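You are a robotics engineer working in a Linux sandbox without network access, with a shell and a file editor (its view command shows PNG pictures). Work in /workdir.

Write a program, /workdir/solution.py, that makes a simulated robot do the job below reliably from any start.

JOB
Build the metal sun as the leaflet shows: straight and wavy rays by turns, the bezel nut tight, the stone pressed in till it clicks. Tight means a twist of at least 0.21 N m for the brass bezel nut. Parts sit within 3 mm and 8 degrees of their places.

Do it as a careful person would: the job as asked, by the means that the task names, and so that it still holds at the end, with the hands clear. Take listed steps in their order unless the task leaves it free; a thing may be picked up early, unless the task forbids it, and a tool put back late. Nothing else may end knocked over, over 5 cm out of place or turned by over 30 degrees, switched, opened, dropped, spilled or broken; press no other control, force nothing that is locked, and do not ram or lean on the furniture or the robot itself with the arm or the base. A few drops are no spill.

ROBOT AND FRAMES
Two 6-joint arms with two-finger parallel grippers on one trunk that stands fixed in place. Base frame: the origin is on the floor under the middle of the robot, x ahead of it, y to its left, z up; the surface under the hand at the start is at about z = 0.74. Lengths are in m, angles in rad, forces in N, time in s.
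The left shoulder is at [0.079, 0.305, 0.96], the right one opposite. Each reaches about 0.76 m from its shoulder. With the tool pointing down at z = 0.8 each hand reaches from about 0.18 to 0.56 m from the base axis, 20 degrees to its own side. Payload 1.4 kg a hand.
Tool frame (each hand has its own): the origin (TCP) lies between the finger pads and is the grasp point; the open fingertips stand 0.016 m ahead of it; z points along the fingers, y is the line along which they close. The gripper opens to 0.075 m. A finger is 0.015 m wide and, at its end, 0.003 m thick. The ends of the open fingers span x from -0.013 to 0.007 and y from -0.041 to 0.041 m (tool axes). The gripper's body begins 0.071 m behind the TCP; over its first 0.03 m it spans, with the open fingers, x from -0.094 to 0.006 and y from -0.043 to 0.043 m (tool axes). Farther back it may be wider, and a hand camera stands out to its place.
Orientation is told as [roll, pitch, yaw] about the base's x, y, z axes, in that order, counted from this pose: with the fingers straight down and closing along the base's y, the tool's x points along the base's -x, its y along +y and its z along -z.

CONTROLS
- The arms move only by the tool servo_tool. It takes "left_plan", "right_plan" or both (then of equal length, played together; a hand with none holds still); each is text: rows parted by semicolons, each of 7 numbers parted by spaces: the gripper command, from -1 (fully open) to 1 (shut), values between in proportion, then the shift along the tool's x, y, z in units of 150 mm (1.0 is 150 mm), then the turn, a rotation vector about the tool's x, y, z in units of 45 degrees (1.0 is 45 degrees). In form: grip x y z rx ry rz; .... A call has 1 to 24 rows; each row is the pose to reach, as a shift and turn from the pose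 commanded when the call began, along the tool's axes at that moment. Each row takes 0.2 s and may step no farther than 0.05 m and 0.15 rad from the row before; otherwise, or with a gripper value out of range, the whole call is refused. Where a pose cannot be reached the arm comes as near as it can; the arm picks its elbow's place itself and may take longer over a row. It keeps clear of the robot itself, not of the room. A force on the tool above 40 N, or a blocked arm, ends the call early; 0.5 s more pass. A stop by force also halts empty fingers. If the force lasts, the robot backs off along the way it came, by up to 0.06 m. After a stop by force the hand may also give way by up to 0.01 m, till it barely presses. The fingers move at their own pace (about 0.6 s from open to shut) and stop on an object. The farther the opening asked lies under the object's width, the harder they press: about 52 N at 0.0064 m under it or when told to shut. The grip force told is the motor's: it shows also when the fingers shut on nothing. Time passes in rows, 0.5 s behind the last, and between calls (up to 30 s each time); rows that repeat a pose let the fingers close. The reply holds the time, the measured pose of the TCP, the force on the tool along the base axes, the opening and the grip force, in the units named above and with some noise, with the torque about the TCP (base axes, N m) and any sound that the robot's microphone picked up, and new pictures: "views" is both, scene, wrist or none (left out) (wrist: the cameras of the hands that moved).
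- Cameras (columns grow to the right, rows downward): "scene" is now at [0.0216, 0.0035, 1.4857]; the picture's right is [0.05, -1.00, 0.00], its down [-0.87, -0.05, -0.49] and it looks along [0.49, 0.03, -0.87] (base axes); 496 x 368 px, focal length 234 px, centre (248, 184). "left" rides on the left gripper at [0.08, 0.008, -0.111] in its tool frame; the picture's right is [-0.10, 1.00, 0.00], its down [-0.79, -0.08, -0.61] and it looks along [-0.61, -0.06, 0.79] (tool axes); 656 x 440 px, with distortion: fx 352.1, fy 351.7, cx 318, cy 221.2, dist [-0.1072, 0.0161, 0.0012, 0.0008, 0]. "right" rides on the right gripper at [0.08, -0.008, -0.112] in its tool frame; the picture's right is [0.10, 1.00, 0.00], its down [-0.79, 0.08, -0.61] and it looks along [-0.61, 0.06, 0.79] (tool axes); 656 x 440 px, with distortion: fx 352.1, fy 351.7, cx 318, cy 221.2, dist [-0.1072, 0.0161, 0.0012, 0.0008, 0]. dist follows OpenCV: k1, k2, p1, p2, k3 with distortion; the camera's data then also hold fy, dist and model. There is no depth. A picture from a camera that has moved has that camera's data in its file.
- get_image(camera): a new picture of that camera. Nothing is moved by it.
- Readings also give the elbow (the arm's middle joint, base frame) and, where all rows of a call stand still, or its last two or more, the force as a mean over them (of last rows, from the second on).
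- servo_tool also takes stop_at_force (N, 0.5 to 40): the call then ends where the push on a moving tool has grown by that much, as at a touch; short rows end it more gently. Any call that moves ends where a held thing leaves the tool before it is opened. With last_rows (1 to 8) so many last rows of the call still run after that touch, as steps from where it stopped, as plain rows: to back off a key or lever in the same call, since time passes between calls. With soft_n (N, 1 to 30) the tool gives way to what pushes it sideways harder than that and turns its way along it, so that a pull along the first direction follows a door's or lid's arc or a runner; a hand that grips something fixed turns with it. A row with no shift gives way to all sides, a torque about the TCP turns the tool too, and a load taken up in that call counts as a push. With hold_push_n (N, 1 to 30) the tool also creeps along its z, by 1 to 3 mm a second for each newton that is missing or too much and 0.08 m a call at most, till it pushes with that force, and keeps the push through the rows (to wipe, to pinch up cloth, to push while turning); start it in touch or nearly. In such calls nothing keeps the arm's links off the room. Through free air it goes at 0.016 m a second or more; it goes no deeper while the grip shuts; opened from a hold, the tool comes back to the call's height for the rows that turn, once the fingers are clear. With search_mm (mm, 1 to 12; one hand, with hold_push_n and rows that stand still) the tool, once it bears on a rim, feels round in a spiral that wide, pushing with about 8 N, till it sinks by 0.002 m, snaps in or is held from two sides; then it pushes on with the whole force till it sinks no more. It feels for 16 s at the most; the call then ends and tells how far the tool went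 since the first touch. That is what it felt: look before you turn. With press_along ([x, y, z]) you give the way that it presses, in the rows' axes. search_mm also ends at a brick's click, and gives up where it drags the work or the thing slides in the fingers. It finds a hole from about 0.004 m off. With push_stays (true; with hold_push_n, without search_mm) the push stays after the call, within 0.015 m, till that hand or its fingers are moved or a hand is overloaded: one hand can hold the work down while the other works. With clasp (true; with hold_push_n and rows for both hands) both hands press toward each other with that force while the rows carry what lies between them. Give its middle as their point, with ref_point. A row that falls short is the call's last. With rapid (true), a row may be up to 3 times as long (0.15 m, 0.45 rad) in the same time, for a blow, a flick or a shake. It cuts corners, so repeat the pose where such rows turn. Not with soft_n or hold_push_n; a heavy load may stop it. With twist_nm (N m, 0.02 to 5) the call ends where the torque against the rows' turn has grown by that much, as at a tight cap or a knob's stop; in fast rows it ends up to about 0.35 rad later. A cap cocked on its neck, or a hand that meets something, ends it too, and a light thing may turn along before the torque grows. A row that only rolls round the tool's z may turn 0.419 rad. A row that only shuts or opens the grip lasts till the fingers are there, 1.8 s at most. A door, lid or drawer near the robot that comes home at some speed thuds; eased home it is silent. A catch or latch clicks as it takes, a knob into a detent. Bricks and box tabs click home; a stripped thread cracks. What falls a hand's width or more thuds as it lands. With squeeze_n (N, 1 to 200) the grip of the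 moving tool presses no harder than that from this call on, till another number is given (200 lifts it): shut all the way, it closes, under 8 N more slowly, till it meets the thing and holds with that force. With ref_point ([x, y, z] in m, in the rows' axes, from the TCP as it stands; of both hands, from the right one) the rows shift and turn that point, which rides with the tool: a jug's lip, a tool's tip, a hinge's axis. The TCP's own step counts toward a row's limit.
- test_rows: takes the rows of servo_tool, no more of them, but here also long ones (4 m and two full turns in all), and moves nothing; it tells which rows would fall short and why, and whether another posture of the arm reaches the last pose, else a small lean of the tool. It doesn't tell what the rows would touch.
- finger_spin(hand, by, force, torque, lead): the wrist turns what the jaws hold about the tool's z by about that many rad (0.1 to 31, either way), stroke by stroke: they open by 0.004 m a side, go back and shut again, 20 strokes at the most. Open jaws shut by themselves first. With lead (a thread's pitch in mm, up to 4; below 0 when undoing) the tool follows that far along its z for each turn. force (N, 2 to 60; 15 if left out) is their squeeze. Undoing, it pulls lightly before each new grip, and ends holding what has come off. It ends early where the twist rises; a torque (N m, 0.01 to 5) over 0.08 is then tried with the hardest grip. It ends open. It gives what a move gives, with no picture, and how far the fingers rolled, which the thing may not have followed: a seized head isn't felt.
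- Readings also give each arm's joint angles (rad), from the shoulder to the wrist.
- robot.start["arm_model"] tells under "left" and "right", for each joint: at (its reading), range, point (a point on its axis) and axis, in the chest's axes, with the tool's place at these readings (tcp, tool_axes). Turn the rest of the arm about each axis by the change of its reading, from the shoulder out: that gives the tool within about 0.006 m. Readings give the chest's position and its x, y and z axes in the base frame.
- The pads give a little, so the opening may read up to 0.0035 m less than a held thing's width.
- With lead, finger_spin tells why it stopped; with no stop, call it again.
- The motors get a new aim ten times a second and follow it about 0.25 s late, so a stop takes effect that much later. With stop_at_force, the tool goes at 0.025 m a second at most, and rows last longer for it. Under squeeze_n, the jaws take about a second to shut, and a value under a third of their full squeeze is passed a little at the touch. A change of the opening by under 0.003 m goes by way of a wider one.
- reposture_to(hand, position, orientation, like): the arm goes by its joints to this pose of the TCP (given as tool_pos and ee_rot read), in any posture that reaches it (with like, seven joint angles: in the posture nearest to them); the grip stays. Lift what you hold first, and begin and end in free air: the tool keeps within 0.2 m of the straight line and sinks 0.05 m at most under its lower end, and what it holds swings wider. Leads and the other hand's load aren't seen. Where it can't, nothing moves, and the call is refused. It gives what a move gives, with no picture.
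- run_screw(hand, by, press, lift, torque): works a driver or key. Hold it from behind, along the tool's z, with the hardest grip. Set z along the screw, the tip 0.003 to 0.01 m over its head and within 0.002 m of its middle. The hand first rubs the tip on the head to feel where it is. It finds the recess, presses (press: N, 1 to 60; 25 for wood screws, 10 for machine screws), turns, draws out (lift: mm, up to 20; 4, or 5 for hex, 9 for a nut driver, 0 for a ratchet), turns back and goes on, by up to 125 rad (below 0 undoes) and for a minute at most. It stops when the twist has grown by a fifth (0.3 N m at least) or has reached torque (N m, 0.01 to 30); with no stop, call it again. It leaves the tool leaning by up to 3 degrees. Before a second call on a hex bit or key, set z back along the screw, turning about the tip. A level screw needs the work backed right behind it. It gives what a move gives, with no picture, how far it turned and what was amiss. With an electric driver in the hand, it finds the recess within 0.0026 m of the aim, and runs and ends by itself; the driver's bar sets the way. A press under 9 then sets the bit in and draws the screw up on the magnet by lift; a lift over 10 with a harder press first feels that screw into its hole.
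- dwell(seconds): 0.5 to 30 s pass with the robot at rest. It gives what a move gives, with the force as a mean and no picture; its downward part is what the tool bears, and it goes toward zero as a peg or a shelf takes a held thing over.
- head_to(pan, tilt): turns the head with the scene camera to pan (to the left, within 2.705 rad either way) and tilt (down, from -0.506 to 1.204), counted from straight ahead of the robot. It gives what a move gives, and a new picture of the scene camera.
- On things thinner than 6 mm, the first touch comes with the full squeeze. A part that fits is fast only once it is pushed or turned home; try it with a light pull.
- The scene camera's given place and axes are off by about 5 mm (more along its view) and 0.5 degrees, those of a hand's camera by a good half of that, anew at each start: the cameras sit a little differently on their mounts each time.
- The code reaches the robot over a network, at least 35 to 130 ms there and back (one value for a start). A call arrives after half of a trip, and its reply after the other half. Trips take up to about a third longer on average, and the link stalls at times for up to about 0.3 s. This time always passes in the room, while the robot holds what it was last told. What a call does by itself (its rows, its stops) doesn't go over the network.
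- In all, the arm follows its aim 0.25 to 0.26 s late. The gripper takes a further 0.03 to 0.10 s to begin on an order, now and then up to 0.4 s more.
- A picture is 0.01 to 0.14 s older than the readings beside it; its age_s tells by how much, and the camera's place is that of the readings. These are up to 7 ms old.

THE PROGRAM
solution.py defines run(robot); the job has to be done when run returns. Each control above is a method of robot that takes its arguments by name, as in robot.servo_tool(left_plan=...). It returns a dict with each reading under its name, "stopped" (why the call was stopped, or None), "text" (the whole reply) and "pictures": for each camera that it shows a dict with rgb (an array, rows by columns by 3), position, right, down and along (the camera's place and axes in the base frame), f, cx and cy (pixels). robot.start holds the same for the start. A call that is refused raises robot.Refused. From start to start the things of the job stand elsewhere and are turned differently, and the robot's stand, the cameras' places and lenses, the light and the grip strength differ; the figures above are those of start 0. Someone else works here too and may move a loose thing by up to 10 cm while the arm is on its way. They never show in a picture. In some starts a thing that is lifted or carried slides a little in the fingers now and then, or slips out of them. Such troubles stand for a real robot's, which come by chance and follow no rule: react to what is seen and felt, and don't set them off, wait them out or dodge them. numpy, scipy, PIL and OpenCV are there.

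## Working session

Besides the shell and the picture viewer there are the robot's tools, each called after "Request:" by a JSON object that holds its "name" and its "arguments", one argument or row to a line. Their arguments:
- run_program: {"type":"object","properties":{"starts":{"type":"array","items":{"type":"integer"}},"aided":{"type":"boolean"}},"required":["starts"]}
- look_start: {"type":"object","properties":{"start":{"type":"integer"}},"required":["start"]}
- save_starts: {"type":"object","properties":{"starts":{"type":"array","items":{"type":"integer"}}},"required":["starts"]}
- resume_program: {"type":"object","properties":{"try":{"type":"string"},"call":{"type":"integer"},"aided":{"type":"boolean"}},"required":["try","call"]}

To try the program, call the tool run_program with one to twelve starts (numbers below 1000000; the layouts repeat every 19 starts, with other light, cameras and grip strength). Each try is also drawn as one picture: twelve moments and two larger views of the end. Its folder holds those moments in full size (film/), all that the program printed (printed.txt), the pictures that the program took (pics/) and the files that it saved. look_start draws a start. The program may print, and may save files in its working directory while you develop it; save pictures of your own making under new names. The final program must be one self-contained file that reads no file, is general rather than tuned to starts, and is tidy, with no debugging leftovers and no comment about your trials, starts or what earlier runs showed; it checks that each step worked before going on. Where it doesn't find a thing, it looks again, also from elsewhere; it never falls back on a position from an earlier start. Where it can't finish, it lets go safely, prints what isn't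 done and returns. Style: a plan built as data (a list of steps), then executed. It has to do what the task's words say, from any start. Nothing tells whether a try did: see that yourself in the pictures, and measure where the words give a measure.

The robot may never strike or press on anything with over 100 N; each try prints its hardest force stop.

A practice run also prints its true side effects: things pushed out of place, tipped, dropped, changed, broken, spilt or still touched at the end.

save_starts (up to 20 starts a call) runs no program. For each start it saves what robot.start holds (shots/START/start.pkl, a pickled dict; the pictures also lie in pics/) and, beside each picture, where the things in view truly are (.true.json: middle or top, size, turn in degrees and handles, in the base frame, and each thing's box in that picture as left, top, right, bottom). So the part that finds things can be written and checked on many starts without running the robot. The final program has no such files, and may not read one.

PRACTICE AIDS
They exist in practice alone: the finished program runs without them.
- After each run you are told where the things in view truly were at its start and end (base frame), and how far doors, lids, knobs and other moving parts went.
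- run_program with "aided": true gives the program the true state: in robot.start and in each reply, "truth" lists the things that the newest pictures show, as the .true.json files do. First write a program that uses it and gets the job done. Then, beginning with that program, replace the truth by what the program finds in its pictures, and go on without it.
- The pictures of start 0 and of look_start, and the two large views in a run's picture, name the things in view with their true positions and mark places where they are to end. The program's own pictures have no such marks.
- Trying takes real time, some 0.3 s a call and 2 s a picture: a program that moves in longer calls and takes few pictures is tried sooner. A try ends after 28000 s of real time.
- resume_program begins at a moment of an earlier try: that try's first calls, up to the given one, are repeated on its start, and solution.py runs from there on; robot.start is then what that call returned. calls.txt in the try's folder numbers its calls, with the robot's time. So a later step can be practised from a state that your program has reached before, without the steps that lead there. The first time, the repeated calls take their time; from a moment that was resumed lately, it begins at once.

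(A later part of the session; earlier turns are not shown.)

View /workdir/runs/023_start29/film.png

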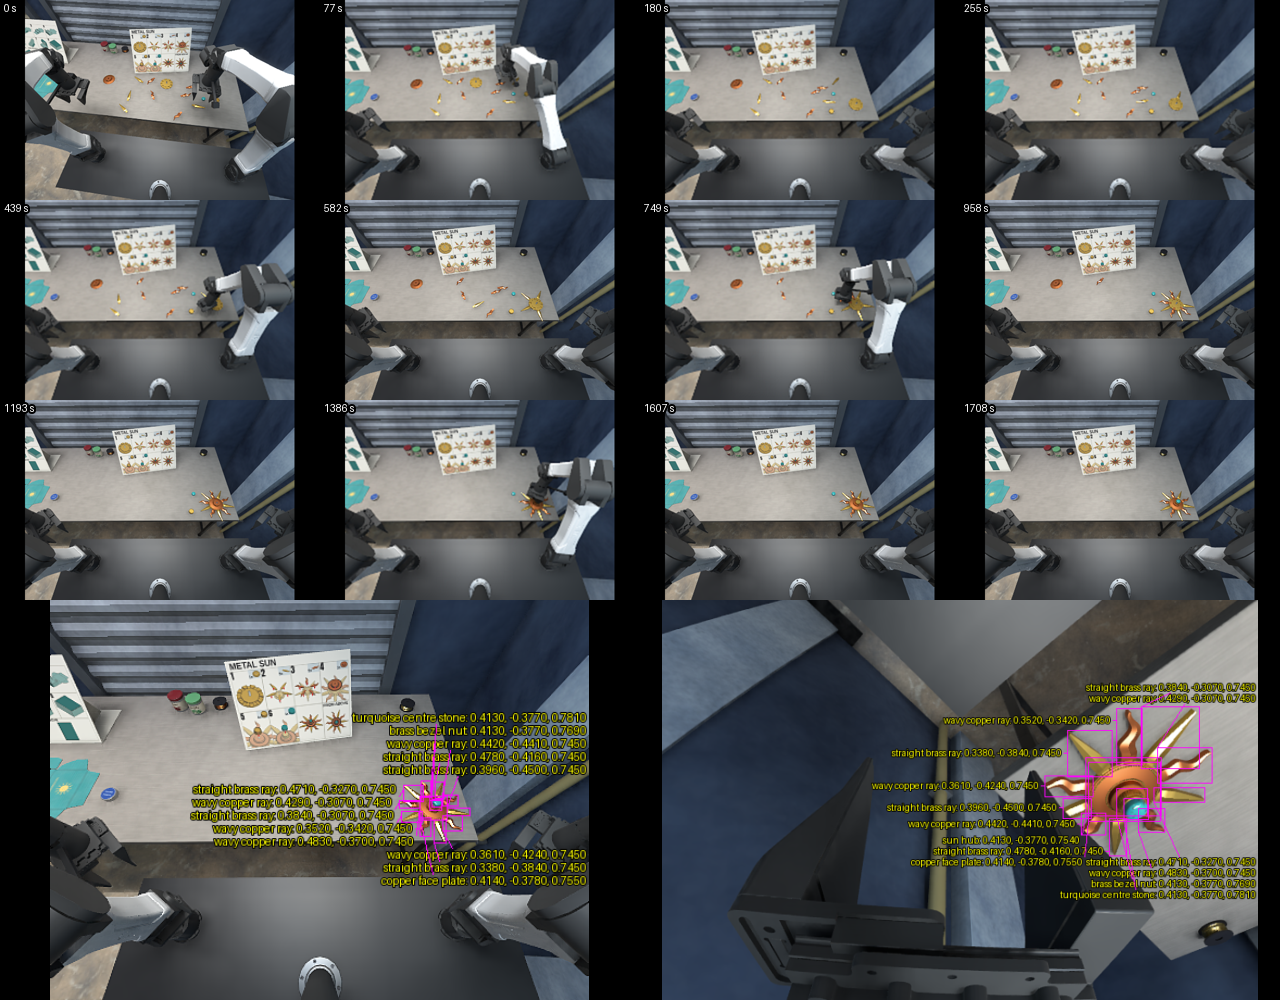

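```bash
cd /workdir && wc -l src/*.py && cat src/a_geom.py src/e_hand.py
```

```text
   182 src/a_geom.py
   204 src/b_shapes.py
   218 src/c_vision.py
    67 src/d_calib.py
   206 src/e_hand.py
   115 src/f_see.py
   110 src/g_table.py
   266 src/h_route.py
   559 src/i_work.py
    58 src/z_plan.py
  1985 total
"""Builds the metal sun: ten rays into the hub, face plate, bezel nut and centre stone.

The head camera finds the parts roughly; the hand cameras measure them by fitting edge models.
These fits also calibrate the arms as the work goes on. The hub is first set where one arm
reaches all round it, and parts that this arm can't take are handed on over the table.
"""
import copy
import itertools
import re
from collections import Counter
from dataclasses import dataclass
from typing import Callable

import cv2
import numpy as np
from scipy import ndimage
from scipy.spatial import cKDTree
from scipy.spatial.transform import Rotation

MM = 1e-3
DEG = np.pi / 180
TABLE_Z = 0.74
SIDES = {"left": 1, "right": -1}
DOWN = np.diag([-1.0, 1.0, -1.0])


class Failure(Exception):
    """A step could not be done."""


# ---------------------------------------------------------------- poses (4 x 4 matrices)

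def pose(xyz=(0, 0, 0), turn=(0, 0, 0)):
    """A pose from a position and a rotation vector or matrix."""
    m = np.eye(4)
    m[:3, :3] = turn if np.ndim(turn) == 2 else cv2.Rodrigues(np.array(turn, float))[0]
    m[:3, 3] = xyz
    return m


def shift(x=0.0, y=0.0, z=0.0):
    return pose((x, y, z))


def spin(angle):
    return pose(turn=(0, 0, angle))


def on_table(xy, yaw=0.0, height=0.0):
    return pose((xy[0], xy[1], TABLE_Z + height), (0, 0, yaw))


def many_on_table(x, y, yaw):
    """Poses on the table for arrays that broadcast together."""
    x, y, yaw = np.broadcast_arrays(x, y, yaw)
    m = np.tile(shift(z=TABLE_Z), x.shape + (1, 1))
    m[..., 0, :] = np.stack([np.cos(yaw), -np.sin(yaw), 0 * x, x], -1)
    m[..., 1, :] = np.stack([np.sin(yaw), np.cos(yaw), 0 * x, y], -1)
    return m


def pointing(yaw=0.0, lean=0.0):
    """Tool axes with the fingers down, the camera looking along yaw, the tips leaning that way."""
    return spin(yaw) @ pose(turn=(0, -lean, 0)) @ pose(turn=DOWN)


def inv(m):
    return pose(-m[:3, :3].T @ m[:3, 3], m[:3, :3].T)


def carry(m, points):
    """Points moved by a pose, or by each of many poses."""
    if m.ndim == 2:
        return np.asarray(points) @ m[:3, :3].T + m[:3, 3]
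    return np.asarray(points) @ np.swapaxes(m[..., :3, :3], -1, -2) + m[..., None, :3, 3]


def as_vector(m):
    return np.r_[m[:3, 3], Rotation.from_matrix(m[:3, :3]).as_rotvec()]


def as_pose(v):
    return pose(v[:3], v[3:])


def yaw_of(m):
    return np.arctan2(m[1, 0], m[0, 0])


def wrap(angle, period=2 * np.pi):
    return (angle + period / 2) % period - period / 2


def heading(angle):
    return np.array([np.cos(angle), np.sin(angle)])


def bearing(step):
    return np.arctan2(step[..., 1], step[..., 0])


def levelled(m):
    """The pose with its tilt taken out."""
    return pose(m[:3, 3], (0, 0, yaw_of(m)))


def tilt_of(m):
    return np.arccos(np.clip(m[2, 2], -1, 1))


def norm(v):
    return np.linalg.norm(v, axis=-1)


# ---------------------------------------------------------------- arm kinematics

class Arm:
    """Forward and closed-form inverse kinematics from the robot's own arm model."""
    JOINTS = [0, 1, 3, 4, 5, 6]
    SQUARE = np.array([0, 0, np.pi / 2, 0, np.pi / 2, 0])
    SHELF = np.array([(-1, -0.42, 0.805), (0.15, 0.42, 0.85)])              # the trunk's shelf that bears the arms
    BULK = np.array([(0.08, 0, -0.126, 0.037), (-0.033, 0, -0.053, 0.088)])  # balls round the camera and the gripper

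    def __init__(self, model, chest):
        self.at = np.array(model["at"])[self.JOINTS]
        self.limits = np.array(model["range"])[self.JOINTS]
        self.points = np.array(model["point"])[self.JOINTS] + chest
        self.axes = np.array(model["axis"])[self.JOINTS]
        self.axes /= norm(self.axes)[:, None]
        tool_axes = Rotation.from_matrix(np.transpose(model["tool_axes"])).as_matrix()
        self.tool = pose(np.add(model["tcp"], chest), tool_axes)
        self.tool, self.points, self.axes = self.chain(self.SQUARE)
        self.at = self.SQUARE
        self.base = self.points[0, :2]
        self.wrist = carry(inv(self.tool), [*self.points[4, :2], self.points[5, 2]])

    def chain(self, q):
        """The tool's pose, and a point and the axis of each joint."""
        m, points, axes = np.eye(4), [], []
        for point, axis, angle in zip(self.points, self.axes, q - self.at):
            points.append(carry(m, point))
            axes.append(m[:3, :3] @ axis)
            turn = cv2.Rodrigues(axis * angle)[0]
            m = m @ pose(point - turn @ point, turn)
        return m @ self.tool, np.array(points), np.array(axes)

    def forward(self, q):
        return self.chain(q)[0]

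    def inverse(self, tools, offset=0):
        """Joint angles for one or many tool poses, and the least room left to a limit (rad)."""
        tools = np.asarray(tools)
        shoulder, elbow, bend_point, swing_point = self.points[1:5, ::2]
        upper, fore = norm(elbow - shoulder), norm(bend_point - elbow)
        rise = np.arctan2(*(bend_point - elbow)[::-1])
        w = tools[..., :3, :3] @ self.wrist + tools[..., :3, 3]
        flat = w[..., :2] - self.base
        azimuth = np.arctan2(flat[..., 1], flat[..., 0])
        c, s = np.cos(azimuth)[..., None], np.sin(azimuth)[..., None]
        out = c * tools[..., 0, :3] + s * tools[..., 1, :3]
        side = c * tools[..., 1, :3] - s * tools[..., 0, :3]
        swing = np.arcsin(np.clip(side[..., 2], -1, 1))
        pitch = np.arctan2(-tools[..., 2, 2], out[..., 2])
        roll = np.arctan2(side[..., 0], side[..., 1])
        link = swing_point[0] - bend_point[0]
        r = norm(flat) + self.base[0] - shoulder[0] - link * np.cos(pitch)
        z = w[..., 2] - shoulder[1] + link * np.sin(pitch)
        stretch = (r * r + z * z - upper ** 2 - fore ** 2) / (2 * upper * fore)
        bend = np.arccos(np.clip(stretch, -1, 0.995))
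        lift = np.pi / 2 - np.arctan2(z, r) - np.arctan2(fore * np.sin(bend), upper + fore * np.cos(bend))
        q = np.stack([azimuth * self.axes[0, 2], lift, bend + rise, pitch - lift - bend - rise + np.pi / 2,
                      np.pi / 2 + swing * self.axes[4, 2], roll * self.axes[5, 0]], -1) - offset
        room = np.minimum(q - self.limits[:, 0], self.limits[:, 1] - q).min(-1)
        return q, np.min([room, 2.5 * (0.995 - stretch), 10 * self.body_gap(tools, azimuth, lift)], axis=0)

    def body_gap(self, tools, azimuth, lift):
        """How far the hand stays from the shelf and from its own upper arm."""
        centres, radii = carry(tools, self.BULK[:, :3]), self.BULK[:, 3]
        upper = np.stack([np.cos(azimuth) * np.sin(lift), np.sin(azimuth) * np.sin(lift), np.cos(lift)], -1)
        off, upper = centres - self.points[1], upper[..., None, :]
        off = off - upper * np.maximum((off * upper).sum(-1, keepdims=True), 0)
        return (np.minimum(norm(centres - np.clip(centres, *self.SHELF)), norm(off) - 0.033) - radii).min(-1)


# ---------------------------------------------------------------- hands

class Hand:
    """One arm with its gripper and camera. Poses given to it are true poses, not readings."""
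    MOUNTS = {"left": pose((0.0803, 0.0077, -0.1113), (-0.496, -0.547, 1.602)),
              "right": pose((0.0803, -0.0077, -0.1113), (-0.534, -0.484, 1.4155))}
    FULL_OPENING = 0.075
    FRICTION = np.array([4, 14, 8, 12, 10, 7]) * 1e-3   # by how much each joint trails its aim
    STIFFNESS = np.array([80, 80, 80, 40, 10, 10])      # N m for each rad beyond that

    def __init__(self, robot, side, calibration, sounds):
        self.robot, self.side, self.calibration, self.sounds = robot, side, calibration, sounds
        self.arm = Arm(robot.start["arm_model"][side], robot.start["chest position"])
        self.mount, self.mount_fits = self.MOUNTS[side], []
        self.take(robot.start)
        self.aim = self.q                         # the joint angles last commanded
        self.adrift = False                       # whether the robot's own idea of them may differ
        self.opening = self.FULL_OPENING          # the opening last commanded
        self.part = self.held = None              # what it holds, and that thing's pose in the tool frame
        self.gripped = self.grip_width = None     # that pose, and the opening, when the fingers closed
        self.sag = np.zeros(6)                    # by how much the joints fell short in the last descents

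    def take(self, reply):
        self.reply = reply
        self.sounds += re.findall("snap|click|pop", str(reply.get("heard", "")))
        self.q = np.array(reply[self.side + "_joint angles"])[Arm.JOINTS]
        self.width = reply[self.side + "_gripper_width"]
        return reply

    @property
    def tool(self):
        return self.calibration.tool(self, self.q)

    def room(self, tools):
        """Roughly how far (rad) the joints stay from their limits at these poses."""
        return self.arm.inverse(tools, self.calibration.state[self.calibration.slots[self.side]][:6])[1]

    def joints_for(self, tool):
        """The joint readings at which the tool truly has this pose."""
        reading = tool
        for _ in range(4):
            q = self.arm.inverse(reading)[0]
            reading = self.arm.forward(q) @ inv(self.calibration.tool(self, q)) @ tool
        q, room = self.arm.inverse(reading)
        if room < -0.08:
            raise Failure("a pose is out of the %s arm's reach" % self.side)
        return np.clip(q, *self.arm.limits.T)

    def play(self, aims, **options):
        """Send aims (joint angles) as rows. A stop that the options don't ask for is a failure, as is a slip."""
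        grip = np.clip(1 - 2 * self.opening / self.FULL_OPENING, -1, 1)
        for start in range(0, len(aims), 24):
            origin, batch = inv(self.arm.forward(self.aim)), aims[start:start + 24]
            rows = [as_vector(origin @ self.arm.forward(aim)) / ([0.15] * 3 + [np.pi / 4] * 3) for aim in batch]
            plan = "; ".join(" ".join("%.6f" % v for v in (grip, *row)) for row in rows)
            try:
                stopped = self.take(self.robot.servo_tool(**{self.side + "_plan": plan}, **options))["stopped"]
            except self.robot.Refused as refusal:
                raise Failure("the %s arm refused a move: %s" % (self.side, refusal))
            self.aim = self.q if stopped else batch[-1]
            self.adrift |= "out of reach" in self.reply["text"]
            if self.adrift:
                self.settle()
            if self.part and self.width < 0.6 * self.grip_width:
                raise Failure("the %s has slipped out of the fingers" % NAMES[self.part.kind])
            if stopped and not options:
                raise Failure("the %s arm was %s" % (self.side, stopped))
            if stopped:
                return

    def settle(self):
        """After the arm has fallen short of an aim, make the pose where it stands its new aim."""
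        position, orientation, joints = (self.reply[self.side + key] for key in ("_tool_pos", "_ee_rot", "_joint angles"))
        try:
            self.robot.reposture_to(hand=self.side, position=position, orientation=orientation, like=joints)
            self.aim, self.adrift = self.q, False
        except self.robot.Refused as refusal:
            print("The %s arm can't take up its aim here: %s" % (self.side, refusal))

    def strain(self, q, push, twist=0.0):
        """How far the aim has to lie beyond q for a push straight down (N) and a clockwise twist (N m)."""
        tool, points, axes = self.arm.chain(q)
        return -(np.cross(axes, tool[:3, 3] - points)[:, 2] * push + axes[:, 2] * twist) / self.STIFFNESS

    def bearing_load(self, q):
        return q + self.strain(q, -WEIGHTS[self.part.kind] if self.part else 0)

    def follow(self, path, **options):
        """Lead the joints along a path, each pushed on by what its friction holds it back."""
        aims, lead = [], np.clip(self.aim - self.bearing_load(self.q), -self.FRICTION, self.FRICTION)
        for last, q in zip([self.q] + path, path):
            lead = np.where(np.abs(q - last) > 1e-3, np.sign(q - last) * self.FRICTION, lead)
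            aim = self.bearing_load(q) + lead
            aims.append(aim if self.arm.inverse(self.arm.forward(aim))[1] > -0.02 else q)
        self.run(aims + aims[-1:], **options)

    def run(self, aims, **options):
        """Play aims, with rows put in where a step would be too long."""
        rows = [self.aim]
        for aim in aims:
            step = as_vector(inv(self.arm.forward(rows[-1])) @ self.arm.forward(aim))
            rows += list(np.linspace(rows[-1], aim, int(max(norm(step[:3]) / 0.046, norm(step[3:]) / 0.14)) + 2)[1:])
        self.play(rows[1:], **options)

    def line(self, first, last, step, bow=0.0):
        """Joint angles from first to last: the joints turn the tool, which keeps to a straight or bowed line."""
        start, end = (self.arm.forward(q)[:3, 3] for q in (first, last))
        aside = bow * np.r_[heading(bearing(end - start) + np.pi / 2), 0]
        count, path = int(max((norm(end - start) + 2 * abs(bow)) / step, np.abs(last - first).max() / 0.11)) + 1, []
        for t in np.arange(1, count + 1) / count:
            swept = self.arm.forward(first + t * (last - first))
            wanted = pose(start + t * (end - start) + aside * np.sin(np.pi * t), swept[:3, :3])
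            options = np.r_[np.linspace(swept, wanted, 9), np.linspace(wanted, shift(0.12) @ wanted, 13)]
            q, room = self.arm.inverse(options)
            path.append(q[np.where(room > 0, norm(options[:, :3, 3] - wanted[:3, 3]), np.inf).argmin()])
        return path

    def move(self, *tools, step=0.036):
        """Go through these poses, to within a few millimetres."""
        path = [self.q]
        for tool in tools:
            path += self.line(path[-1], self.joints_for(tool), step)
        self.follow(path[1:])

    def way_to(self, tool, height, bow=0.0):
        """The joints' path to a pose, with the fingertips at least this high on the way."""
        start, end = (shift(z=max(TABLE_Z + height - carry(m, [0, 0, 0.016])[2], 0)) @ m for m in (self.tool, tool))
        path = [self.q]
        if start[2, 3] > self.tool[2, 3] + 0.004 and self.room(start) > 0.02:
            path += self.line(path[-1], self.joints_for(start), 0.02)
        path += self.line(path[-1], self.joints_for(end), 0.036, bow)
        if end[2, 3] > tool[2, 3]:
            path += self.line(path[-1], self.joints_for(tool), 0.02)
        return path[1:]

    def travel(self, tool, height=0.05):
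        self.follow(self.way_to(tool, height))

    def park(self):
        """Fold the arm away, out of the head camera's view of the table."""
        rest = on_table(self.arm.base, 50 * DEG * SIDES[self.side], 0.21) @ shift(0.17) @ pointing()
        if norm(self.tool[:3, 3] - rest[:3, 3]) > 0.04:
            self.travel(rest, 0.07)

    def descend(self, tool, drop=0.012, within=1.0 * MM, tries=5):
        """Come down on a pose from above, every joint from a known side, till the readings agree with it."""
        goal, above = self.joints_for(tool), self.joints_for(shift(z=drop) @ tool)
        way = np.where(goal - above < -np.array([1, 0, 0, 0, 1, 1]), -1, 1)
        run_up = way * np.maximum(way * (goal - above), 0.008)
        for _ in range(tries):
            back = [q + self.sag - 1.5 * way * self.FRICTION for q in self.line(self.q, goal - run_up, 0.025)]
            down = [goal + self.sag + way * self.FRICTION - run_up * t for t in (1, 0.75, 0.5, 0.3, 0.12, 0, 0)]
            self.run([self.bearing_load(q) for q in back + back[-1:] + down])
            short = goal - self.q
            self.sag = np.clip(self.sag + 0.8 * short - 0.55 * np.clip(short, -0.005, 0.005), -0.05, 0.05)
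            miss = as_vector(inv(shift(*tool[:3, 3])) @ self.tool @ inv(pose(turn=tool[:3, :3])))
            self.note("descend", mmdeg(miss), (self.sag * 1e3).round(0))
            if max(norm(miss[:2]), 0.5 * abs(miss[2]), 0.03 * norm(miss[3:])) < within:
                return

    def sink(self, depth):
        """Carry a descent on, straight down."""
        change, count = self.joints_for(shift(z=-depth) @ self.tool) - self.q, int(abs(depth) / 0.002) + 1
        self.play([self.aim + change * min(i / count, 1) for i in range(1, count + 2)])

    def exert(self, push, twist=0.0):
        """Strain the joints for a push straight down (N) and a clockwise twist (N m); returns the twist felt."""
        strain = self.strain(self.q, push, twist)
        aim = self.q + strain + 0.7 * np.clip(2 * strain, -self.FRICTION, self.FRICTION)
        self.run([(self.aim + aim) / 2] + [aim] * 3)
        return self.reply[self.side + "_moment"][2]

    def screw(self, centre, angle):
        """Turn clockwise round an upright axis, bearing down lightly, till the twist rises."""
        start, axis, count = inv(shift(*centre)) @ self.tool, shift(*centre), int(angle / 0.13) + 1
        self.follow([self.joints_for(shift(z=-0.003 * min(i / 4, 1)) @ axis @ spin(-angle * i / count) @ start)
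                     for i in range(1, count + 1)], twist_nm=0.16)
        return self.reply[self.side + "_moment"][2]

    def grip(self, opening):
        self.opening, self.sag = opening, np.zeros(6)
        self.play([self.aim] * 3)

    def fit_mount(self, picture, fingers):
        """Find from the open fingers' edges how the camera truly sits; it is least sure along its view."""
        def best(around, steps, reaches):
            return max((picture.fit(fingers, shift(*np.multiply(step, MM)) @ around, [3 * MM] * 3 + [0.004] * 3, reaches)
                        for step in itertools.product(*steps)), key=lambda f: f.score).pose

        nominal = self.MOUNTS[self.side]
        rough = best(inv(nominal), [(-2.5, 2.5), (-2.5, 2.5), range(-16, 17, 4)], (14, 10, 8, 6, 4, 3))
        fine = best(pose(rough[:3, 3], nominal[:3, :3].T), [[0], [0], np.arange(-3, 4) * 1.2], (6, 4, 3, 2, 1.5, 1.2))
        self.mount_fits.append(as_vector(inv(fine) @ inv(nominal)))
        self.mount = as_pose(np.median(self.mount_fits, axis=0)) @ nominal

    def look(self):
        """A picture from this hand's camera, with the fingers left out of it."""
        picture = Picture(self.robot.get_image(camera=self.side)["pictures"][self.side])
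        fingers = jaws(self.width)
        if self.width > 0.07 and len(self.mount_fits) < 5:
            self.fit_mount(picture, fingers)
        picture.camera = self.tool @ self.mount
        picture.hide(fingers, inv(self.mount))
        return picture
```

```bash
cd /workdir && cat src/i_work.py
```

```text
# ---------------------------------------------------------------- the work

TIGHT, HOLD_DOWN, STROKE = 0.21, 12.0, 2.85    # the twist asked for (N m), the push with it (N), one stroke (rad)


class Workshop:
    """What is known of the table, and the skills that change it."""

    def __init__(self, robot):
        self.robot, self.calibration, self.sounds = robot, Calibration(), []
        self.hands = [Hand(robot, side, self.calibration, self.sounds) for side in SIDES]
        self.parts = [Part(kind) for kind in ("hub", "plate", "nut", "stone") + RAYS * 5]
        self.hub, self.plate, self.nut, self.stone = self.parts[:4]
        self.hub.fittings = self.parts[1:]
        self.offset = np.zeros(2)      # from the head camera's idea of a place to the hands'
        self.view = self.builder = None
        self.site = on_table((1, 1))   # where the sun is built; off the table till that is chosen
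        self.glances = 0
        self.twist = 0.0               # how tight the nut is (N m)
        self.prepared = self.pressed = self.finished = False

    def known(self, *without):
        return [p for p in self.parts if p.pose is not None and p not in without]

    def missing(self):
        return [p for p in self.parts if p.pose is None]

    def loose(self, *kinds):
        return [p for p in self.known(self.hub) if p.place is None and p.kind in (kinds or NAMES)]

    def has(self, kind, pocket=None):
        return any(p.kind == kind and pocket in (None, pocket_of(p.place)) for p in self.hub.built)

    def ready(self):
        """Whether the hub stands where the builder can work on it."""
        at_site = self.prepared and self.hub.pose is not None and norm(self.hub.xy - self.site[:2, 3]) < 0.02
        return at_site and not self.hub.astray or bool(self.hub.built)

    def clicked(self):
        return self.has("stone") and self.sounds[-1:] in (["snap"], ["click"])

    def router(self, *without):
        return Router(self.hands, self.view, self.known(*without))

    def use(self, hand):
        for other in self.hands:
            if other is not hand:
                other.park()
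        return hand

    def park(self):
        self.use(None)

    def lose(self, part):
        part.last, part.pose, part.place, part.astray = part.last if part.pose is None else part.xy, None, None, False
        self.calibration.forget(part)

    # ---- finding the parts

    def look_at(self, xy, hand=None, turn=0.0, height=0.075):
        """Hold a hand's camera over a place; returns the hand and its picture."""
        hand = self.use(hand or min(self.hands, key=lambda h: norm(xy - h.arm.base)))
        outward, router = bearing(xy - hand.arm.base), self.router()
        for lean, short, yaw in itertools.product((0, 10, 20, 28, 35), (0, 0.02), (turn, turn / 2, 0)):
            tool = on_table(xy, outward + yaw, height + 0.016) @ shift(-short - lean * 2.4 * MM) @ pointing(0, lean * DEG)
            if router.room(hand, tool) > 0.08:
                hand.opening = hand.FULL_OPENING
                hand.travel(tool)
                return hand, hand.look()
        raise Failure("a place on the table can't be looked at")

    def measure(self, hand, picture, part, xy, radius):
        """Measure a part where it should be; if it isn't there, it has to be sought anew."""
        if part.astray:
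            spread = spread_of(part.kind, 0.003, 0.002, 0.03, 0.05)
            fit = max((picture.fit(part.shape, inv(picture.camera) @ shift(*step) @ part.pose, spread, WIDE)
                       for step in itertools.product(np.arange(-2, 3) * 0.006, repeat=2)), key=lambda f: f.merit)
            part.pose, found = picture.camera @ fit.pose, fit.share > 0.45
            Hand.note("measure astray", part.kind, mmdeg(as_vector(part.pose)), round(fit.share, 2))
        else:
            found = measure(hand, picture, part, xy, radius, [p.xy for p in self.known(part)])
        if not found:
            self.lose(part)
            raise Failure("the %s isn't where it should be" % NAMES[part.kind])

    def identify(self, spot):
        """Look closely at a spot for parts that haven't been seen yet; returns the one found there."""
        wanted = {p.kind: p for p in self.missing() if p.last is None and p.kind in spot.kinds}
        if wanted:
            self.glances += 1
            hand, picture = self.look_at(spot.xy, turn=(0, 1.0, -1.0)[self.glances % 3])
            for part in (wanted[kind] for kind in spot.kinds if kind in wanted):
                if measure(hand, picture, part, spot.xy, max(spot.size, 0.04), [p.xy for p in self.known()]):
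                    return part
        return None

    def seek(self, xy, radius, kinds=NAMES):
        """Look at a place from two sides for missing parts, which may lie any way up or on other parts."""
        if not any(p.kind in kinds for p in self.missing()):
            return
        self.glances += 1
        hand, first = self.look_at(xy, turn=(0.6, 0.9, 1.2)[self.glances % 3])
        pictures = first, self.look_at(xy, hand, -0.9, height=0.06)[1]
        fresh = [p for p in self.known(*self.hub.built) if norm(p.xy - xy) < radius + 0.15]
        while fresh is not None:
            for picture in pictures:
                account_for(picture, fresh)
            others = self.known(*self.hub.built * (self.hub.pose is None))
            found = [(*find_astray(pictures, p, xy, radius, others), p)
                     for p in {p.kind: p for p in self.missing() if p.kind in kinds}.values()]
            share, where, part = max(found, key=lambda f: f[0], default=(0, None, None))
            fresh = [self.adopt(part, where)] if share > 0.55 else None

    def adopt(self, part, where):
        """Note a part that has been found again: in its place, lying ready on the table, or astray."""
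        part.pose, place = where, None if self.hub.pose is None or part is self.hub else inv(self.hub.pose) @ where
        if part.built:
            self.note_sun(levelled(where))
        elif place is not None and sits_well(part.kind, place) and self.is_due(part.kind, place):
            part.place = place if part.kind in RAYS else shift(z=place[2, 3])
        elif tilt_of(where) < 4.5 * DEG and where[2, 3] < TABLE_Z + 0.004:
            part.pose = levelled(where)
        else:
            part.astray = True
        Hand.note("ADOPT", part.kind, mmdeg(as_vector(where)), round(tilt_of(where) / DEG), "astray" * part.astray, "built" * (part.place is not None))
        return part

    def is_due(self, kind, place):
        """Whether all that comes before this part in this place has been built in."""
        if kind in RAYS:
            pocket = pocket_of(place)
            return RAYS[pocket % 2] == kind and not self.has(kind, pocket) and self.ready()
        return {"plate": len(self.hub.built) >= 10, "nut": self.has("plate"), "stone": self.twist > TIGHT}[kind]

    def overlook(self):
        """Take in the table with the head camera, and identify the parts that haven't been seen yet."""
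        self.park()
        picture = Picture(self.robot.head_to(pan=0.0, tilt=1.05)["pictures"]["scene"])
        self.view, pairs = TableView(picture, self.offset), []
        for part in self.known(*self.hub.built):
            if not self.view.shows(part):
                self.lose(part)
            else:
                pairs += [part.xy - s.xy for s in self.view.spots if s.size < 0.055 and norm(part.xy - s.xy) < 0.02]
        for spot in sorted(self.view.unexplained(self.known()), key=lambda s: s.xy[1]) + self.view.spots:
            part = self.identify(spot)
            pairs += [part.xy - spot.xy] if part else []
        self.offset = self.offset + (np.median(pairs, axis=0) if len(pairs) > 2 else 0)
        self.view = TableView(picture, self.offset)
        Hand.note("survey", len(self.view.spots), (self.offset * 1e3).round(1), [p.kind for p in self.missing()])

    def survey(self):
        """Check that all lies where it's thought to; find what doesn't, and set right what lies astray."""
        for _ in range(12):
            self.overlook()
            for spot in self.view.unexplained(self.known()):
                self.seek(spot.xy, min(spot.size, 0.08) + 0.025, spot.kinds)
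            for part in self.missing():
                if part.pose is None and part.last is not None:
                    self.seek(part.last, 0.07)
            astray = [p for p in self.parts if p.astray]
            if not astray:
                break
            self.free(max(astray, key=lambda p: p.discs[:, 2].mean()))
        for spot in self.view.spots:
            self.seek(spot.xy, min(spot.size, 0.09) + 0.025, spot.kinds)
        amiss = self.missing() + [p for p in self.parts if p.astray]
        if amiss:
            raise Failure("not found lying ready: " + ", ".join(NAMES[p.kind] for p in amiss))

    # ---- looking at the sun

    def note_sun(self, where):
        self.hub.pose = where
        for part in self.hub.built:
            part.pose = where @ part.place

    def track_sun(self, picture, loosely=False):
        """Fit the hub with all that is built into it, from where it was last seen."""
        sun, guess = self.hub.shape, inv(picture.camera) @ levelled(self.hub.pose)
        spread = [0.004, 0.004, 0.002, 0.01, 0.01, 0.03 if loosely else 0.01]
        fit = picture.fit(sun, guess, spread, WIDE)
        for x, y in [(1, 0), (-1, 0), (0, 1), (0, -1)] if fit.share < 0.8 else []:
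            fit = max(fit, picture.fit(sun, guess @ shift(0.005 * x, 0.005 * y), spread, WIDE), key=lambda f: f.score)
        for centre in guess, fit.pose:
            for angle in np.r_[1:13, -12:0] * 3 * DEG if fit.share < 0.65 else []:
                fit = max(fit, picture.fit(sun, centre @ spin(angle), spread, WIDE), key=lambda f: f.score)
        Hand.note("sun", mmdeg(as_vector(inv(self.hub.pose) @ picture.camera @ fit.pose)), round(fit.share, 2), int(fit.score))
        if fit.share < 0.55:
            self.lose(self.hub)
            raise Failure("the sun isn't where it was")
        self.note_sun(picture.camera @ fit.pose)
        return fit.pose

    def seating(self, picture, hub, part):
        """A built-in part's pose in the hub's frame as the picture shows it, and the share of its edges found."""
        behind, proper = [(self.hub.shape_without(part), hub)], proper_place(part.kind, part.place)
        if part.kind in RAYS:
            fit = picture.fit(part.shape, hub @ proper, spread_of(part.kind, 0.002, 0.001, 0.02, 0.04), WIDE[2:], behind)
        else:
            spread = spread_of(part.kind, 0.001 if part.kind == "stone" else 1e-5, 0.003, 0.02, 0)
            fit = max((picture.fit(part.shape, hub @ shift(z=z * MM) @ part.place, spread, FINE * 2, behind)
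                       for z in (-1, 0, 1)), key=lambda f: f.score)
        Hand.note("sits", part.kind, mmdeg(as_vector(inv(proper) @ inv(hub) @ fit.pose)), round(fit.share, 2))
        return inv(hub) @ fit.pose, fit.share

    def inspect(self, turn):
        """Measure the sun from above, and how each part sits in it; returns those that don't sit well."""
        picture = self.look_at(self.hub.xy, self.builder, turn)[1]
        hub, built, amiss = self.track_sun(picture, loosely=True), self.hub.built, []
        if built and not self.has("plate"):
            rays = Shape.joined([(p.shape, p.place) for p in built])
            hub = picture.fit(SHAPES["hub"], hub, [0.002, 0.002, 0.001, 0.005, 0.005, 0.02], FINE, [(rays, hub)]).pose
        for part in built:
            place, share = self.seating(picture, hub, part)
            enough = 0.35 if part.kind not in RAYS else 0.6 if self.has("plate") else 0.74
            if share < enough or not sits_well(part.kind, place):
                amiss.append(part)
            elif part.kind in RAYS:
                part.place = place
        self.note_sun(picture.camera @ hub)
        return amiss

    def check(self):
        """Look the sun over; what two views show out of place has to be found anew, unless it's shut in."""
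        votes = Counter(self.inspect(0.9) + self.inspect(-0.9))
        votes.update(self.inspect(0) if 1 in votes.values() else [])
        amiss, top = [p for p in votes if votes[p] > 1], max(p.place[2, 3] for p in self.hub.built)
        for part in amiss:
            if part.place[2, 3] > top - 0.004:
                self.lose(part)
        if amiss:
            raise Failure("not seated: " + ", ".join(NAMES[p.kind] for p in amiss))

    # ---- handling loose parts

    def take(self, part, grasp, where):
        """Pick a part up, unless it's no longer as planned for; `where` is its pose, turned to suit the grasp."""
        hand, turn = self.use(grasp.hand), inv(part.pose) @ where
        part.fumbles += (grasp,)
        gap = self.router(part).finger_gap(grasp.width, where @ grasp.tool)
        hand.opening = grasp.width + np.clip(gap + 0.008, 0.007, 0.018)
        hand.travel(shift(z=0.03) @ where @ grasp.tool)
        self.measure(hand, hand.look(), part, part.xy, 0.04)
        planned, where = where, part.pose @ turn if part.kind in RAYS else pose(part.pose[:3, 3], where[:3, :3])
        change = as_vector(inv(planned) @ where)
        if norm(change[:3]) > 0.014 or norm(change[3:]) > 0.2 or hand.room(where @ grasp.tool) < 0.02:
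            return False
        hand.descend(where @ grasp.tool, within=1.3 * MM, tries=3)
        if (hand.tool - where @ grasp.tool)[2, 3] > MM:
            hand.sink((hand.tool - where @ grasp.tool)[2, 3])
        hand.grip(0)
        self.calibration.forget(part)
        Hand.note("take", hand.side[0], part.kind, int(grasp.lean / DEG), grasp.penalty, round(grasp.width, 4), hand.width)
        if abs(hand.width - grasp.width + 0.0015) > (0.3 * grasp.width if part.astray else 0.003):
            self.lose(part)
            raise Failure("the fingers didn't close on the " + NAMES[part.kind])
        off_centre = (inv(hand.tool) @ where @ grasp.tool)[1, 3]
        hand.part, hand.grip_width, part.fumbles = part, hand.width, part.fumbles[:-1]
        hand.held = hand.gripped = shift(y=-off_centre) @ inv(hand.tool) @ part.pose
        hand.move(shift(z=0.012) @ hand.tool, step=0.006)
        return True

    def holding_at(self, hand, where, tool):
        """The tool's pose that has the held part at `where`; a round part keeps the heading of `tool`."""
        if hand.part.kind not in RAYS:
            where = where @ spin(yaw_of(inv(where) @ tool @ hand.held))
        return where @ inv(hand.held)

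    def carry_to(self, hand, tool):
        hand.follow(self.router(hand.part).carrying_way(hand, tool))

    def let_go(self, hand):
        hand.part = hand.held = None
        hand.grip(hand.width + 0.011)
        hand.move(shift(z=0.03) @ hand.tool, step=0.008)

    def put_down(self, hand, where, tool):
        """Set the held part on the table and look where it has come to lie."""
        part = hand.part
        self.carry_to(hand, shift(z=0.015) @ self.holding_at(hand, where, tool))
        hand.move(shift(z=-0.003) @ self.holding_at(hand, where, tool), step=0.004)
        part.pose = levelled(hand.tool @ hand.held)
        self.let_go(hand)
        if part.astray:
            self.lose(part)
        else:
            self.measure(hand, hand.look(), part, part.xy, 0.025)

    def put_away(self, hand):
        """Set the held part down at the handiest free place, as nearly upright as the arm can hold it there."""
        part, router, grasp = hand.part, self.router(hand.part), Grasp(hand, inv(hand.held), hand.width)
        places, costs = router.free_places(part.kind, self.site[:2, 3])
        costs = costs + 10 * norm(places[:, :2, 3] - hand.tool[:2, 3]) + router.taking_cost(part.kind, places)
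        handiest = costs.argsort()[:1500]
        for landing in landings(part, hand.held, hand.width):
            wheres = turns(part.kind, places[handiest]) @ landing
            total = router.costs(grasp, wheres) + costs[handiest, None]
            if np.isfinite(total).any():
                where, part.astray = wheres[np.unravel_index(total.argmin(), total.shape)], part.astray or tilt_of(landing) > 0.1
                Hand.note("put away", part.kind, round(tilt_of(landing) / DEG), mmdeg(as_vector(where)))
                return self.put_down(hand, where, where @ grasp.tool)
        raise Failure("there is no place to put the %s down" % NAMES[part.kind])

    def recover(self):
        """Get the hands empty and clear of the table after a step has failed."""
        for hand in self.hands:
            part, hand.part = hand.part, None
            if part and part.place is None:
                hand.grip(0)
                part.pose = hand.tool @ hand.held
                if hand.width > 0.6 * hand.grip_width:
                    hand.part = part
                    hand.move(shift(z=0.012) @ hand.tool, step=0.006)
                    self.put_away(hand)
                else:
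                    self.lose(part)
            if hand.opening == 0:
                self.let_go(hand)

    def rake(self, part):
        """Draw a part that can't be grasped towards the robot with a fingertip."""
        hand, first, last = self.router(part).best_rake(part)
        self.measure(*self.look_at(part.xy, hand, height=0.055), part, part.xy, 0.04)
        hand, first, last = self.router(part).best_rake(part)
        Hand.note("rake", hand.side[0], part.kind, (first[:3, 3] * 1e3).round(), (last[:3, 3] * 1e3).round(), np.arccos(-first[2, 2]) / DEG)
        self.use(hand).opening = 0
        hand.travel(shift(z=0.025) @ first)
        hand.descend(shift(z=0.003) @ first, drop=0.015, within=2.5 * MM, tries=2)
        self.calibration.forget(part)
        hand.move(first, last, step=0.006)
        back = (first - last)[:2, 3]
        hand.move(shift(*(0.01 * back / norm(back)), 0.02) @ last, step=0.008)
        near = part.xy - 0.6 * back
        self.measure(*self.look_at(near, hand), part, near, 0.05)

    def free(self, part):
        """Shift a part that can't be taken as it lies: lift it out and set it down upright, or draw it nearer."""
        far = not part.astray and np.isinf(self.router(part).taking_cost(part.kind, part.pose, crowded=True))
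        grasp = None if far else self.router(part).best_pinch(part)
        if grasp is None:
            self.rake(part)
        elif self.take(part, grasp, part.pose):
            self.put_away(grasp.hand)

    def fetch(self, part, target, aside=False):
        """Get a part into a hand that can set it on the target, or with aside only out of the site.

        Returns that hand and the planned pose of its tool.
        """
        for _ in range(10):
            router = self.router(part)
            cost, grasp, here, there, final = router.next_move(
                part, router.goal(part.kind, target, self.builder), self.site[:2, 3], aside)
            if np.isinf(cost):
                self.free(part)
            elif self.take(part, grasp, here):
                if final:
                    return grasp.hand, there @ grasp.tool
                self.put_down(grasp.hand, there, there @ grasp.tool)
                self.overlook()
                if self.missing():
                    raise Failure("the %s has been moved" % NAMES[self.missing()[0].kind])
            if aside and not in_site(part, self.site[:2, 3]):
                return None
        raise Failure("the %s can't be brought to its place" % NAMES[part.kind])

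    # ---- building

    def line_up(self, hand, place, tool, clear):
        """Hold the part `clear` above its place in the sun, as the camera sees both; returns its height."""
        points = np.array([(-0.014, 0, 0), (0, 0, 0)]) * (hand.part.kind in RAYS)
        self.carry_to(hand, shift(z=clear + 0.008) @ self.holding_at(hand, self.hub.pose @ place, tool))
        for attempt in range(8):
            if attempt:
                hand.descend(shift(z=clear) @ self.holding_at(hand, self.hub.pose @ place, tool), within=0.6 * MM)
            picture = hand.look()
            measure_held(hand, picture)
            self.track_sun(picture)
            miss = inv(self.hub.pose @ place) @ hand.tool @ hand.held
            Hand.note("MISS", mmdeg(as_vector(miss)))
            sideways = (carry(miss, points) - points)[:, :2] * [0.5 if hand.part.kind in RAYS else 1, 1]
            if attempt and norm(sideways).max() < (0.6 + attempt / 15) * MM:
                break
        return miss[2, 3]

    def set_in(self, hand, place, tool, clear):
        """Lower the held part into its place; if it comes to rest too high, try again, also a little to the side."""
        for x, y in (0, 0), (0, 0), (0.5, 0.9), (0.5, -0.9):
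            height, start = self.line_up(hand, place @ shift(x * MM, y * MM), tool, clear), hand.tool[2, 3]
            hand.sink(height + 0.005)
            Hand.note("SUNK", x, y, round(height * 1e3, 1), round((start - hand.tool[2, 3]) * 1e3, 1), hand.reply[hand.side + "_force"])
            if start - hand.tool[2, 3] > height - 0.002:
                return
            hand.move(shift(z=start + 0.004 - hand.tool[2, 3]) @ hand.tool, step=0.005)
        raise Failure("the %s doesn't go into its place" % NAMES[hand.part.kind])

    def confirm(self, hand, place):
        """Let go, and check that the part sits in its place."""
        hand.part.place = place
        self.note_sun(self.hub.pose)
        self.let_go(hand)
        self.check()

    def prepare(self):
        """Choose where to build, bring everything within reach, clear the site and set the hub there."""
        for _ in range(8):
            far = [p for p in self.parts if np.isinf(self.router(p).taking_cost(p.kind, p.pose, crowded=True))]
            if not far:
                break
            self.rake(min(far, key=lambda p: p.xy[0]))
        if self.builder is None:
            self.site, self.builder = self.router(*self.parts).choose_site(self.hub, self.loose())
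            Hand.note("site", self.builder.side, self.site[:2, 3])
        self.clear_site()
        if norm(self.hub.xy - self.site[:2, 3]) > 0.008:
            hand, tool = self.fetch(self.hub, self.site)
            self.put_down(hand, self.site, tool)
        for turn in 1.0, -1.0, 0:
            self.measure(*self.look_at(self.hub.xy, self.builder, turn), self.hub, self.hub.xy, 0.02)
        self.prepared = True

    def clear_site(self):
        while True:
            inside = [p for p in self.loose() if in_site(p, self.site[:2, 3])]
            if not inside:
                return
            part = min(inside, key=lambda p: self.router(p).taking_cost(p.kind, p.pose))
            self.fetch(part, self.site @ PLACES.get(part.kind, seat(0)), aside=True)

    def bring(self, part, place):
        """Get a part into the builder's hand; returns the planned pose of its tool."""
        self.site = on_table(self.hub.xy, yaw_of(self.site)) if self.hub.built else self.site
        self.clear_site()
        return self.fetch(part, levelled(self.hub.pose) @ place)[1]

    def add_ray(self, kind, pocket):
        def effort(part):
            router = self.router(part)
            finish = router.goal(kind, levelled(self.hub.pose) @ seat(pocket), self.builder)
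            direct = min(router.costs(g, part.pose) + finish(g)[0] for g in Grasp.all([self.builder], kind))
            return min(direct, 4.0) + norm(part.xy - self.hub.xy)

        tool = self.bring(min(self.loose(kind), key=effort), seat(pocket))
        self.set_in(self.builder, seat(pocket) @ shift(0.4 * MM), tool, 0.0095)
        self.confirm(self.builder, seat(pocket))

    def add_plate(self):
        self.set_in(self.builder, PLACES["plate"], self.bring(self.plate, PLACES["plate"]), 0.025)
        self.confirm(self.builder, PLACES["plate"])

    def over_stud(self, height, turn):
        """The builder's tool upright on the stud's axis, its fingertips this high over the table."""
        outward = bearing(self.hub.xy - self.builder.arm.base)
        return on_table(self.hub.xy, outward + turn, height + 0.016) @ pointing()

    def start_nut(self):
        """Set the nut on the stud and turn it till a light pull shows that the thread has caught."""
        hand = self.builder
        self.bring(self.nut, PLACES["nut"])
        for _ in range(4):
            hand.sink(self.line_up(hand, PLACES["nut"], self.over_stud(0, STROKE / 2), 0.012) - THREAD + 0.003)
            self.nut.place = shift(z=THREAD - PITCH * STROKE / (2 * np.pi)) @ PLACES["nut"]
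            self.note_sun(self.hub.pose)
            hand.screw(self.hub.xy, STROKE)
            hand.exert(0)
            low = hand.tool[2, 3]
            hand.exert(-6)
            rise = hand.tool[2, 3] - low
            hand.exert(0)
            Hand.note("PULL", round(rise * 1e3, 1), hand.reply[hand.side + "_force"])
            if rise < 0.0025:
                return self.let_go(hand)
            self.nut.place = None
        raise Failure("the nut doesn't catch on the stud")

    def grip_nut(self):
        """Measure how high the nut stands on the stud, and close the builder's fingers on it."""
        hand, nut = self.use(self.builder), self.nut
        hand.opening = WIDTHS["nut"] + 0.018
        hand.travel(self.over_stud(nut.place[2, 3] + 0.018, STROKE / 2), 0.04)
        picture = hand.look()
        place, share = self.seating(picture, self.track_sun(picture, loosely=True), nut)
        if share < 0.35:
            self.lose(nut)
            raise Failure("the nut isn't on the stud")
        nut.place = shift(z=place[2, 3])
        hand.descend(self.over_stud(place[2, 3] + 0.0045, STROKE / 2), within=1.2 * MM, tries=3)
        hand.grip(0)
        if abs(hand.width - WIDTHS["nut"] + 0.0015) > 0.003:
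            raise Failure("the fingers didn't close on the nut")

    def wrench(self, idle):
        """Twist the gripped nut harder and harder, with a push that keeps the sun from spinning."""
        hand, felt = self.builder, []
        hand.exert(HOLD_DOWN)
        start = hand.tool
        for twist in np.arange(0.45, 1.5, 0.06):
            felt.append(hand.exert(HOLD_DOWN, twist) - idle)
            if len(felt) > 2 and (np.mean(felt[-3:]) > 1.6 * TIGHT or norm((hand.tool - start)[:2, 3]) > 0.005):
                break
        Hand.note("TWIST", np.round(felt, 2), idle, mmdeg(as_vector(inv(start) @ hand.tool)))
        self.note_sun(shift(*(hand.tool - start)[:2, 3]) @ self.hub.pose)
        return min(np.mean(felt[-3:]), felt[-1] + 0.04)

    def tighten_nut(self):
        """Run the nut down stroke by stroke till it resists or takes the sun along, then tighten it."""
        hand, idle, resisted = self.builder, [0.05], False
        for _ in range(24):
            before = self.hub.pose
            self.grip_nut()
            spun = abs(yaw_of(inv(before) @ self.hub.pose)) > 10 * DEG
            if (resisted or spun) and self.nut.place[2, 3] < PLACES["nut"][2, 3] + 0.003:
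                self.twist = self.wrench(np.median(idle))
                resisted = self.twist > 0.5 * TIGHT
            else:
                idle.append(hand.screw(self.hub.xy, STROKE))
                resisted = bool(hand.reply["stopped"])
            hand.exert(0)
            hand.grip(WIDTHS["nut"] + 0.018)
            if self.twist > 1.3 * TIGHT:
                self.nut.place = PLACES["nut"]
                self.let_go(hand)
                return self.check()
        raise Failure("the nut doesn't get tight")

    def add_stone(self):
        hand = self.builder
        height = self.line_up(hand, PLACES["stone"], self.bring(self.stone, PLACES["stone"]), 0.008)
        self.sounds.clear()
        self.pressed = False
        hand.sink(height + 0.001)
        self.confirm(hand, PLACES["stone"])

    def press_stone(self):
        """Press on the stone's top with shut fingertips, harder and harder till it has clicked."""
        hand, top = self.use(self.builder), PLACES["stone"][2, 3] + 0.015
        hand.opening = 0
        hand.travel(self.over_stud(top + 0.02, 0))
        self.track_sun(hand.look(), loosely=True)
        hand.descend(self.over_stud(top + 0.007, 0), within=0.8 * MM)
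        hand.sink(0.007)
        for push in range(4, 25, 4):
            hand.exert(push)
            Hand.note("  press", push, hand.reply[hand.side + "_force"])
            if self.clicked() and push >= 12:
                break
        hand.exert(0)
        self.let_go(hand)
        self.pressed = True
        if not self.clicked():
            self.check()
            raise Failure("the stone hasn't clicked")

    def last_look(self):
        self.check()
        self.finished = True
```

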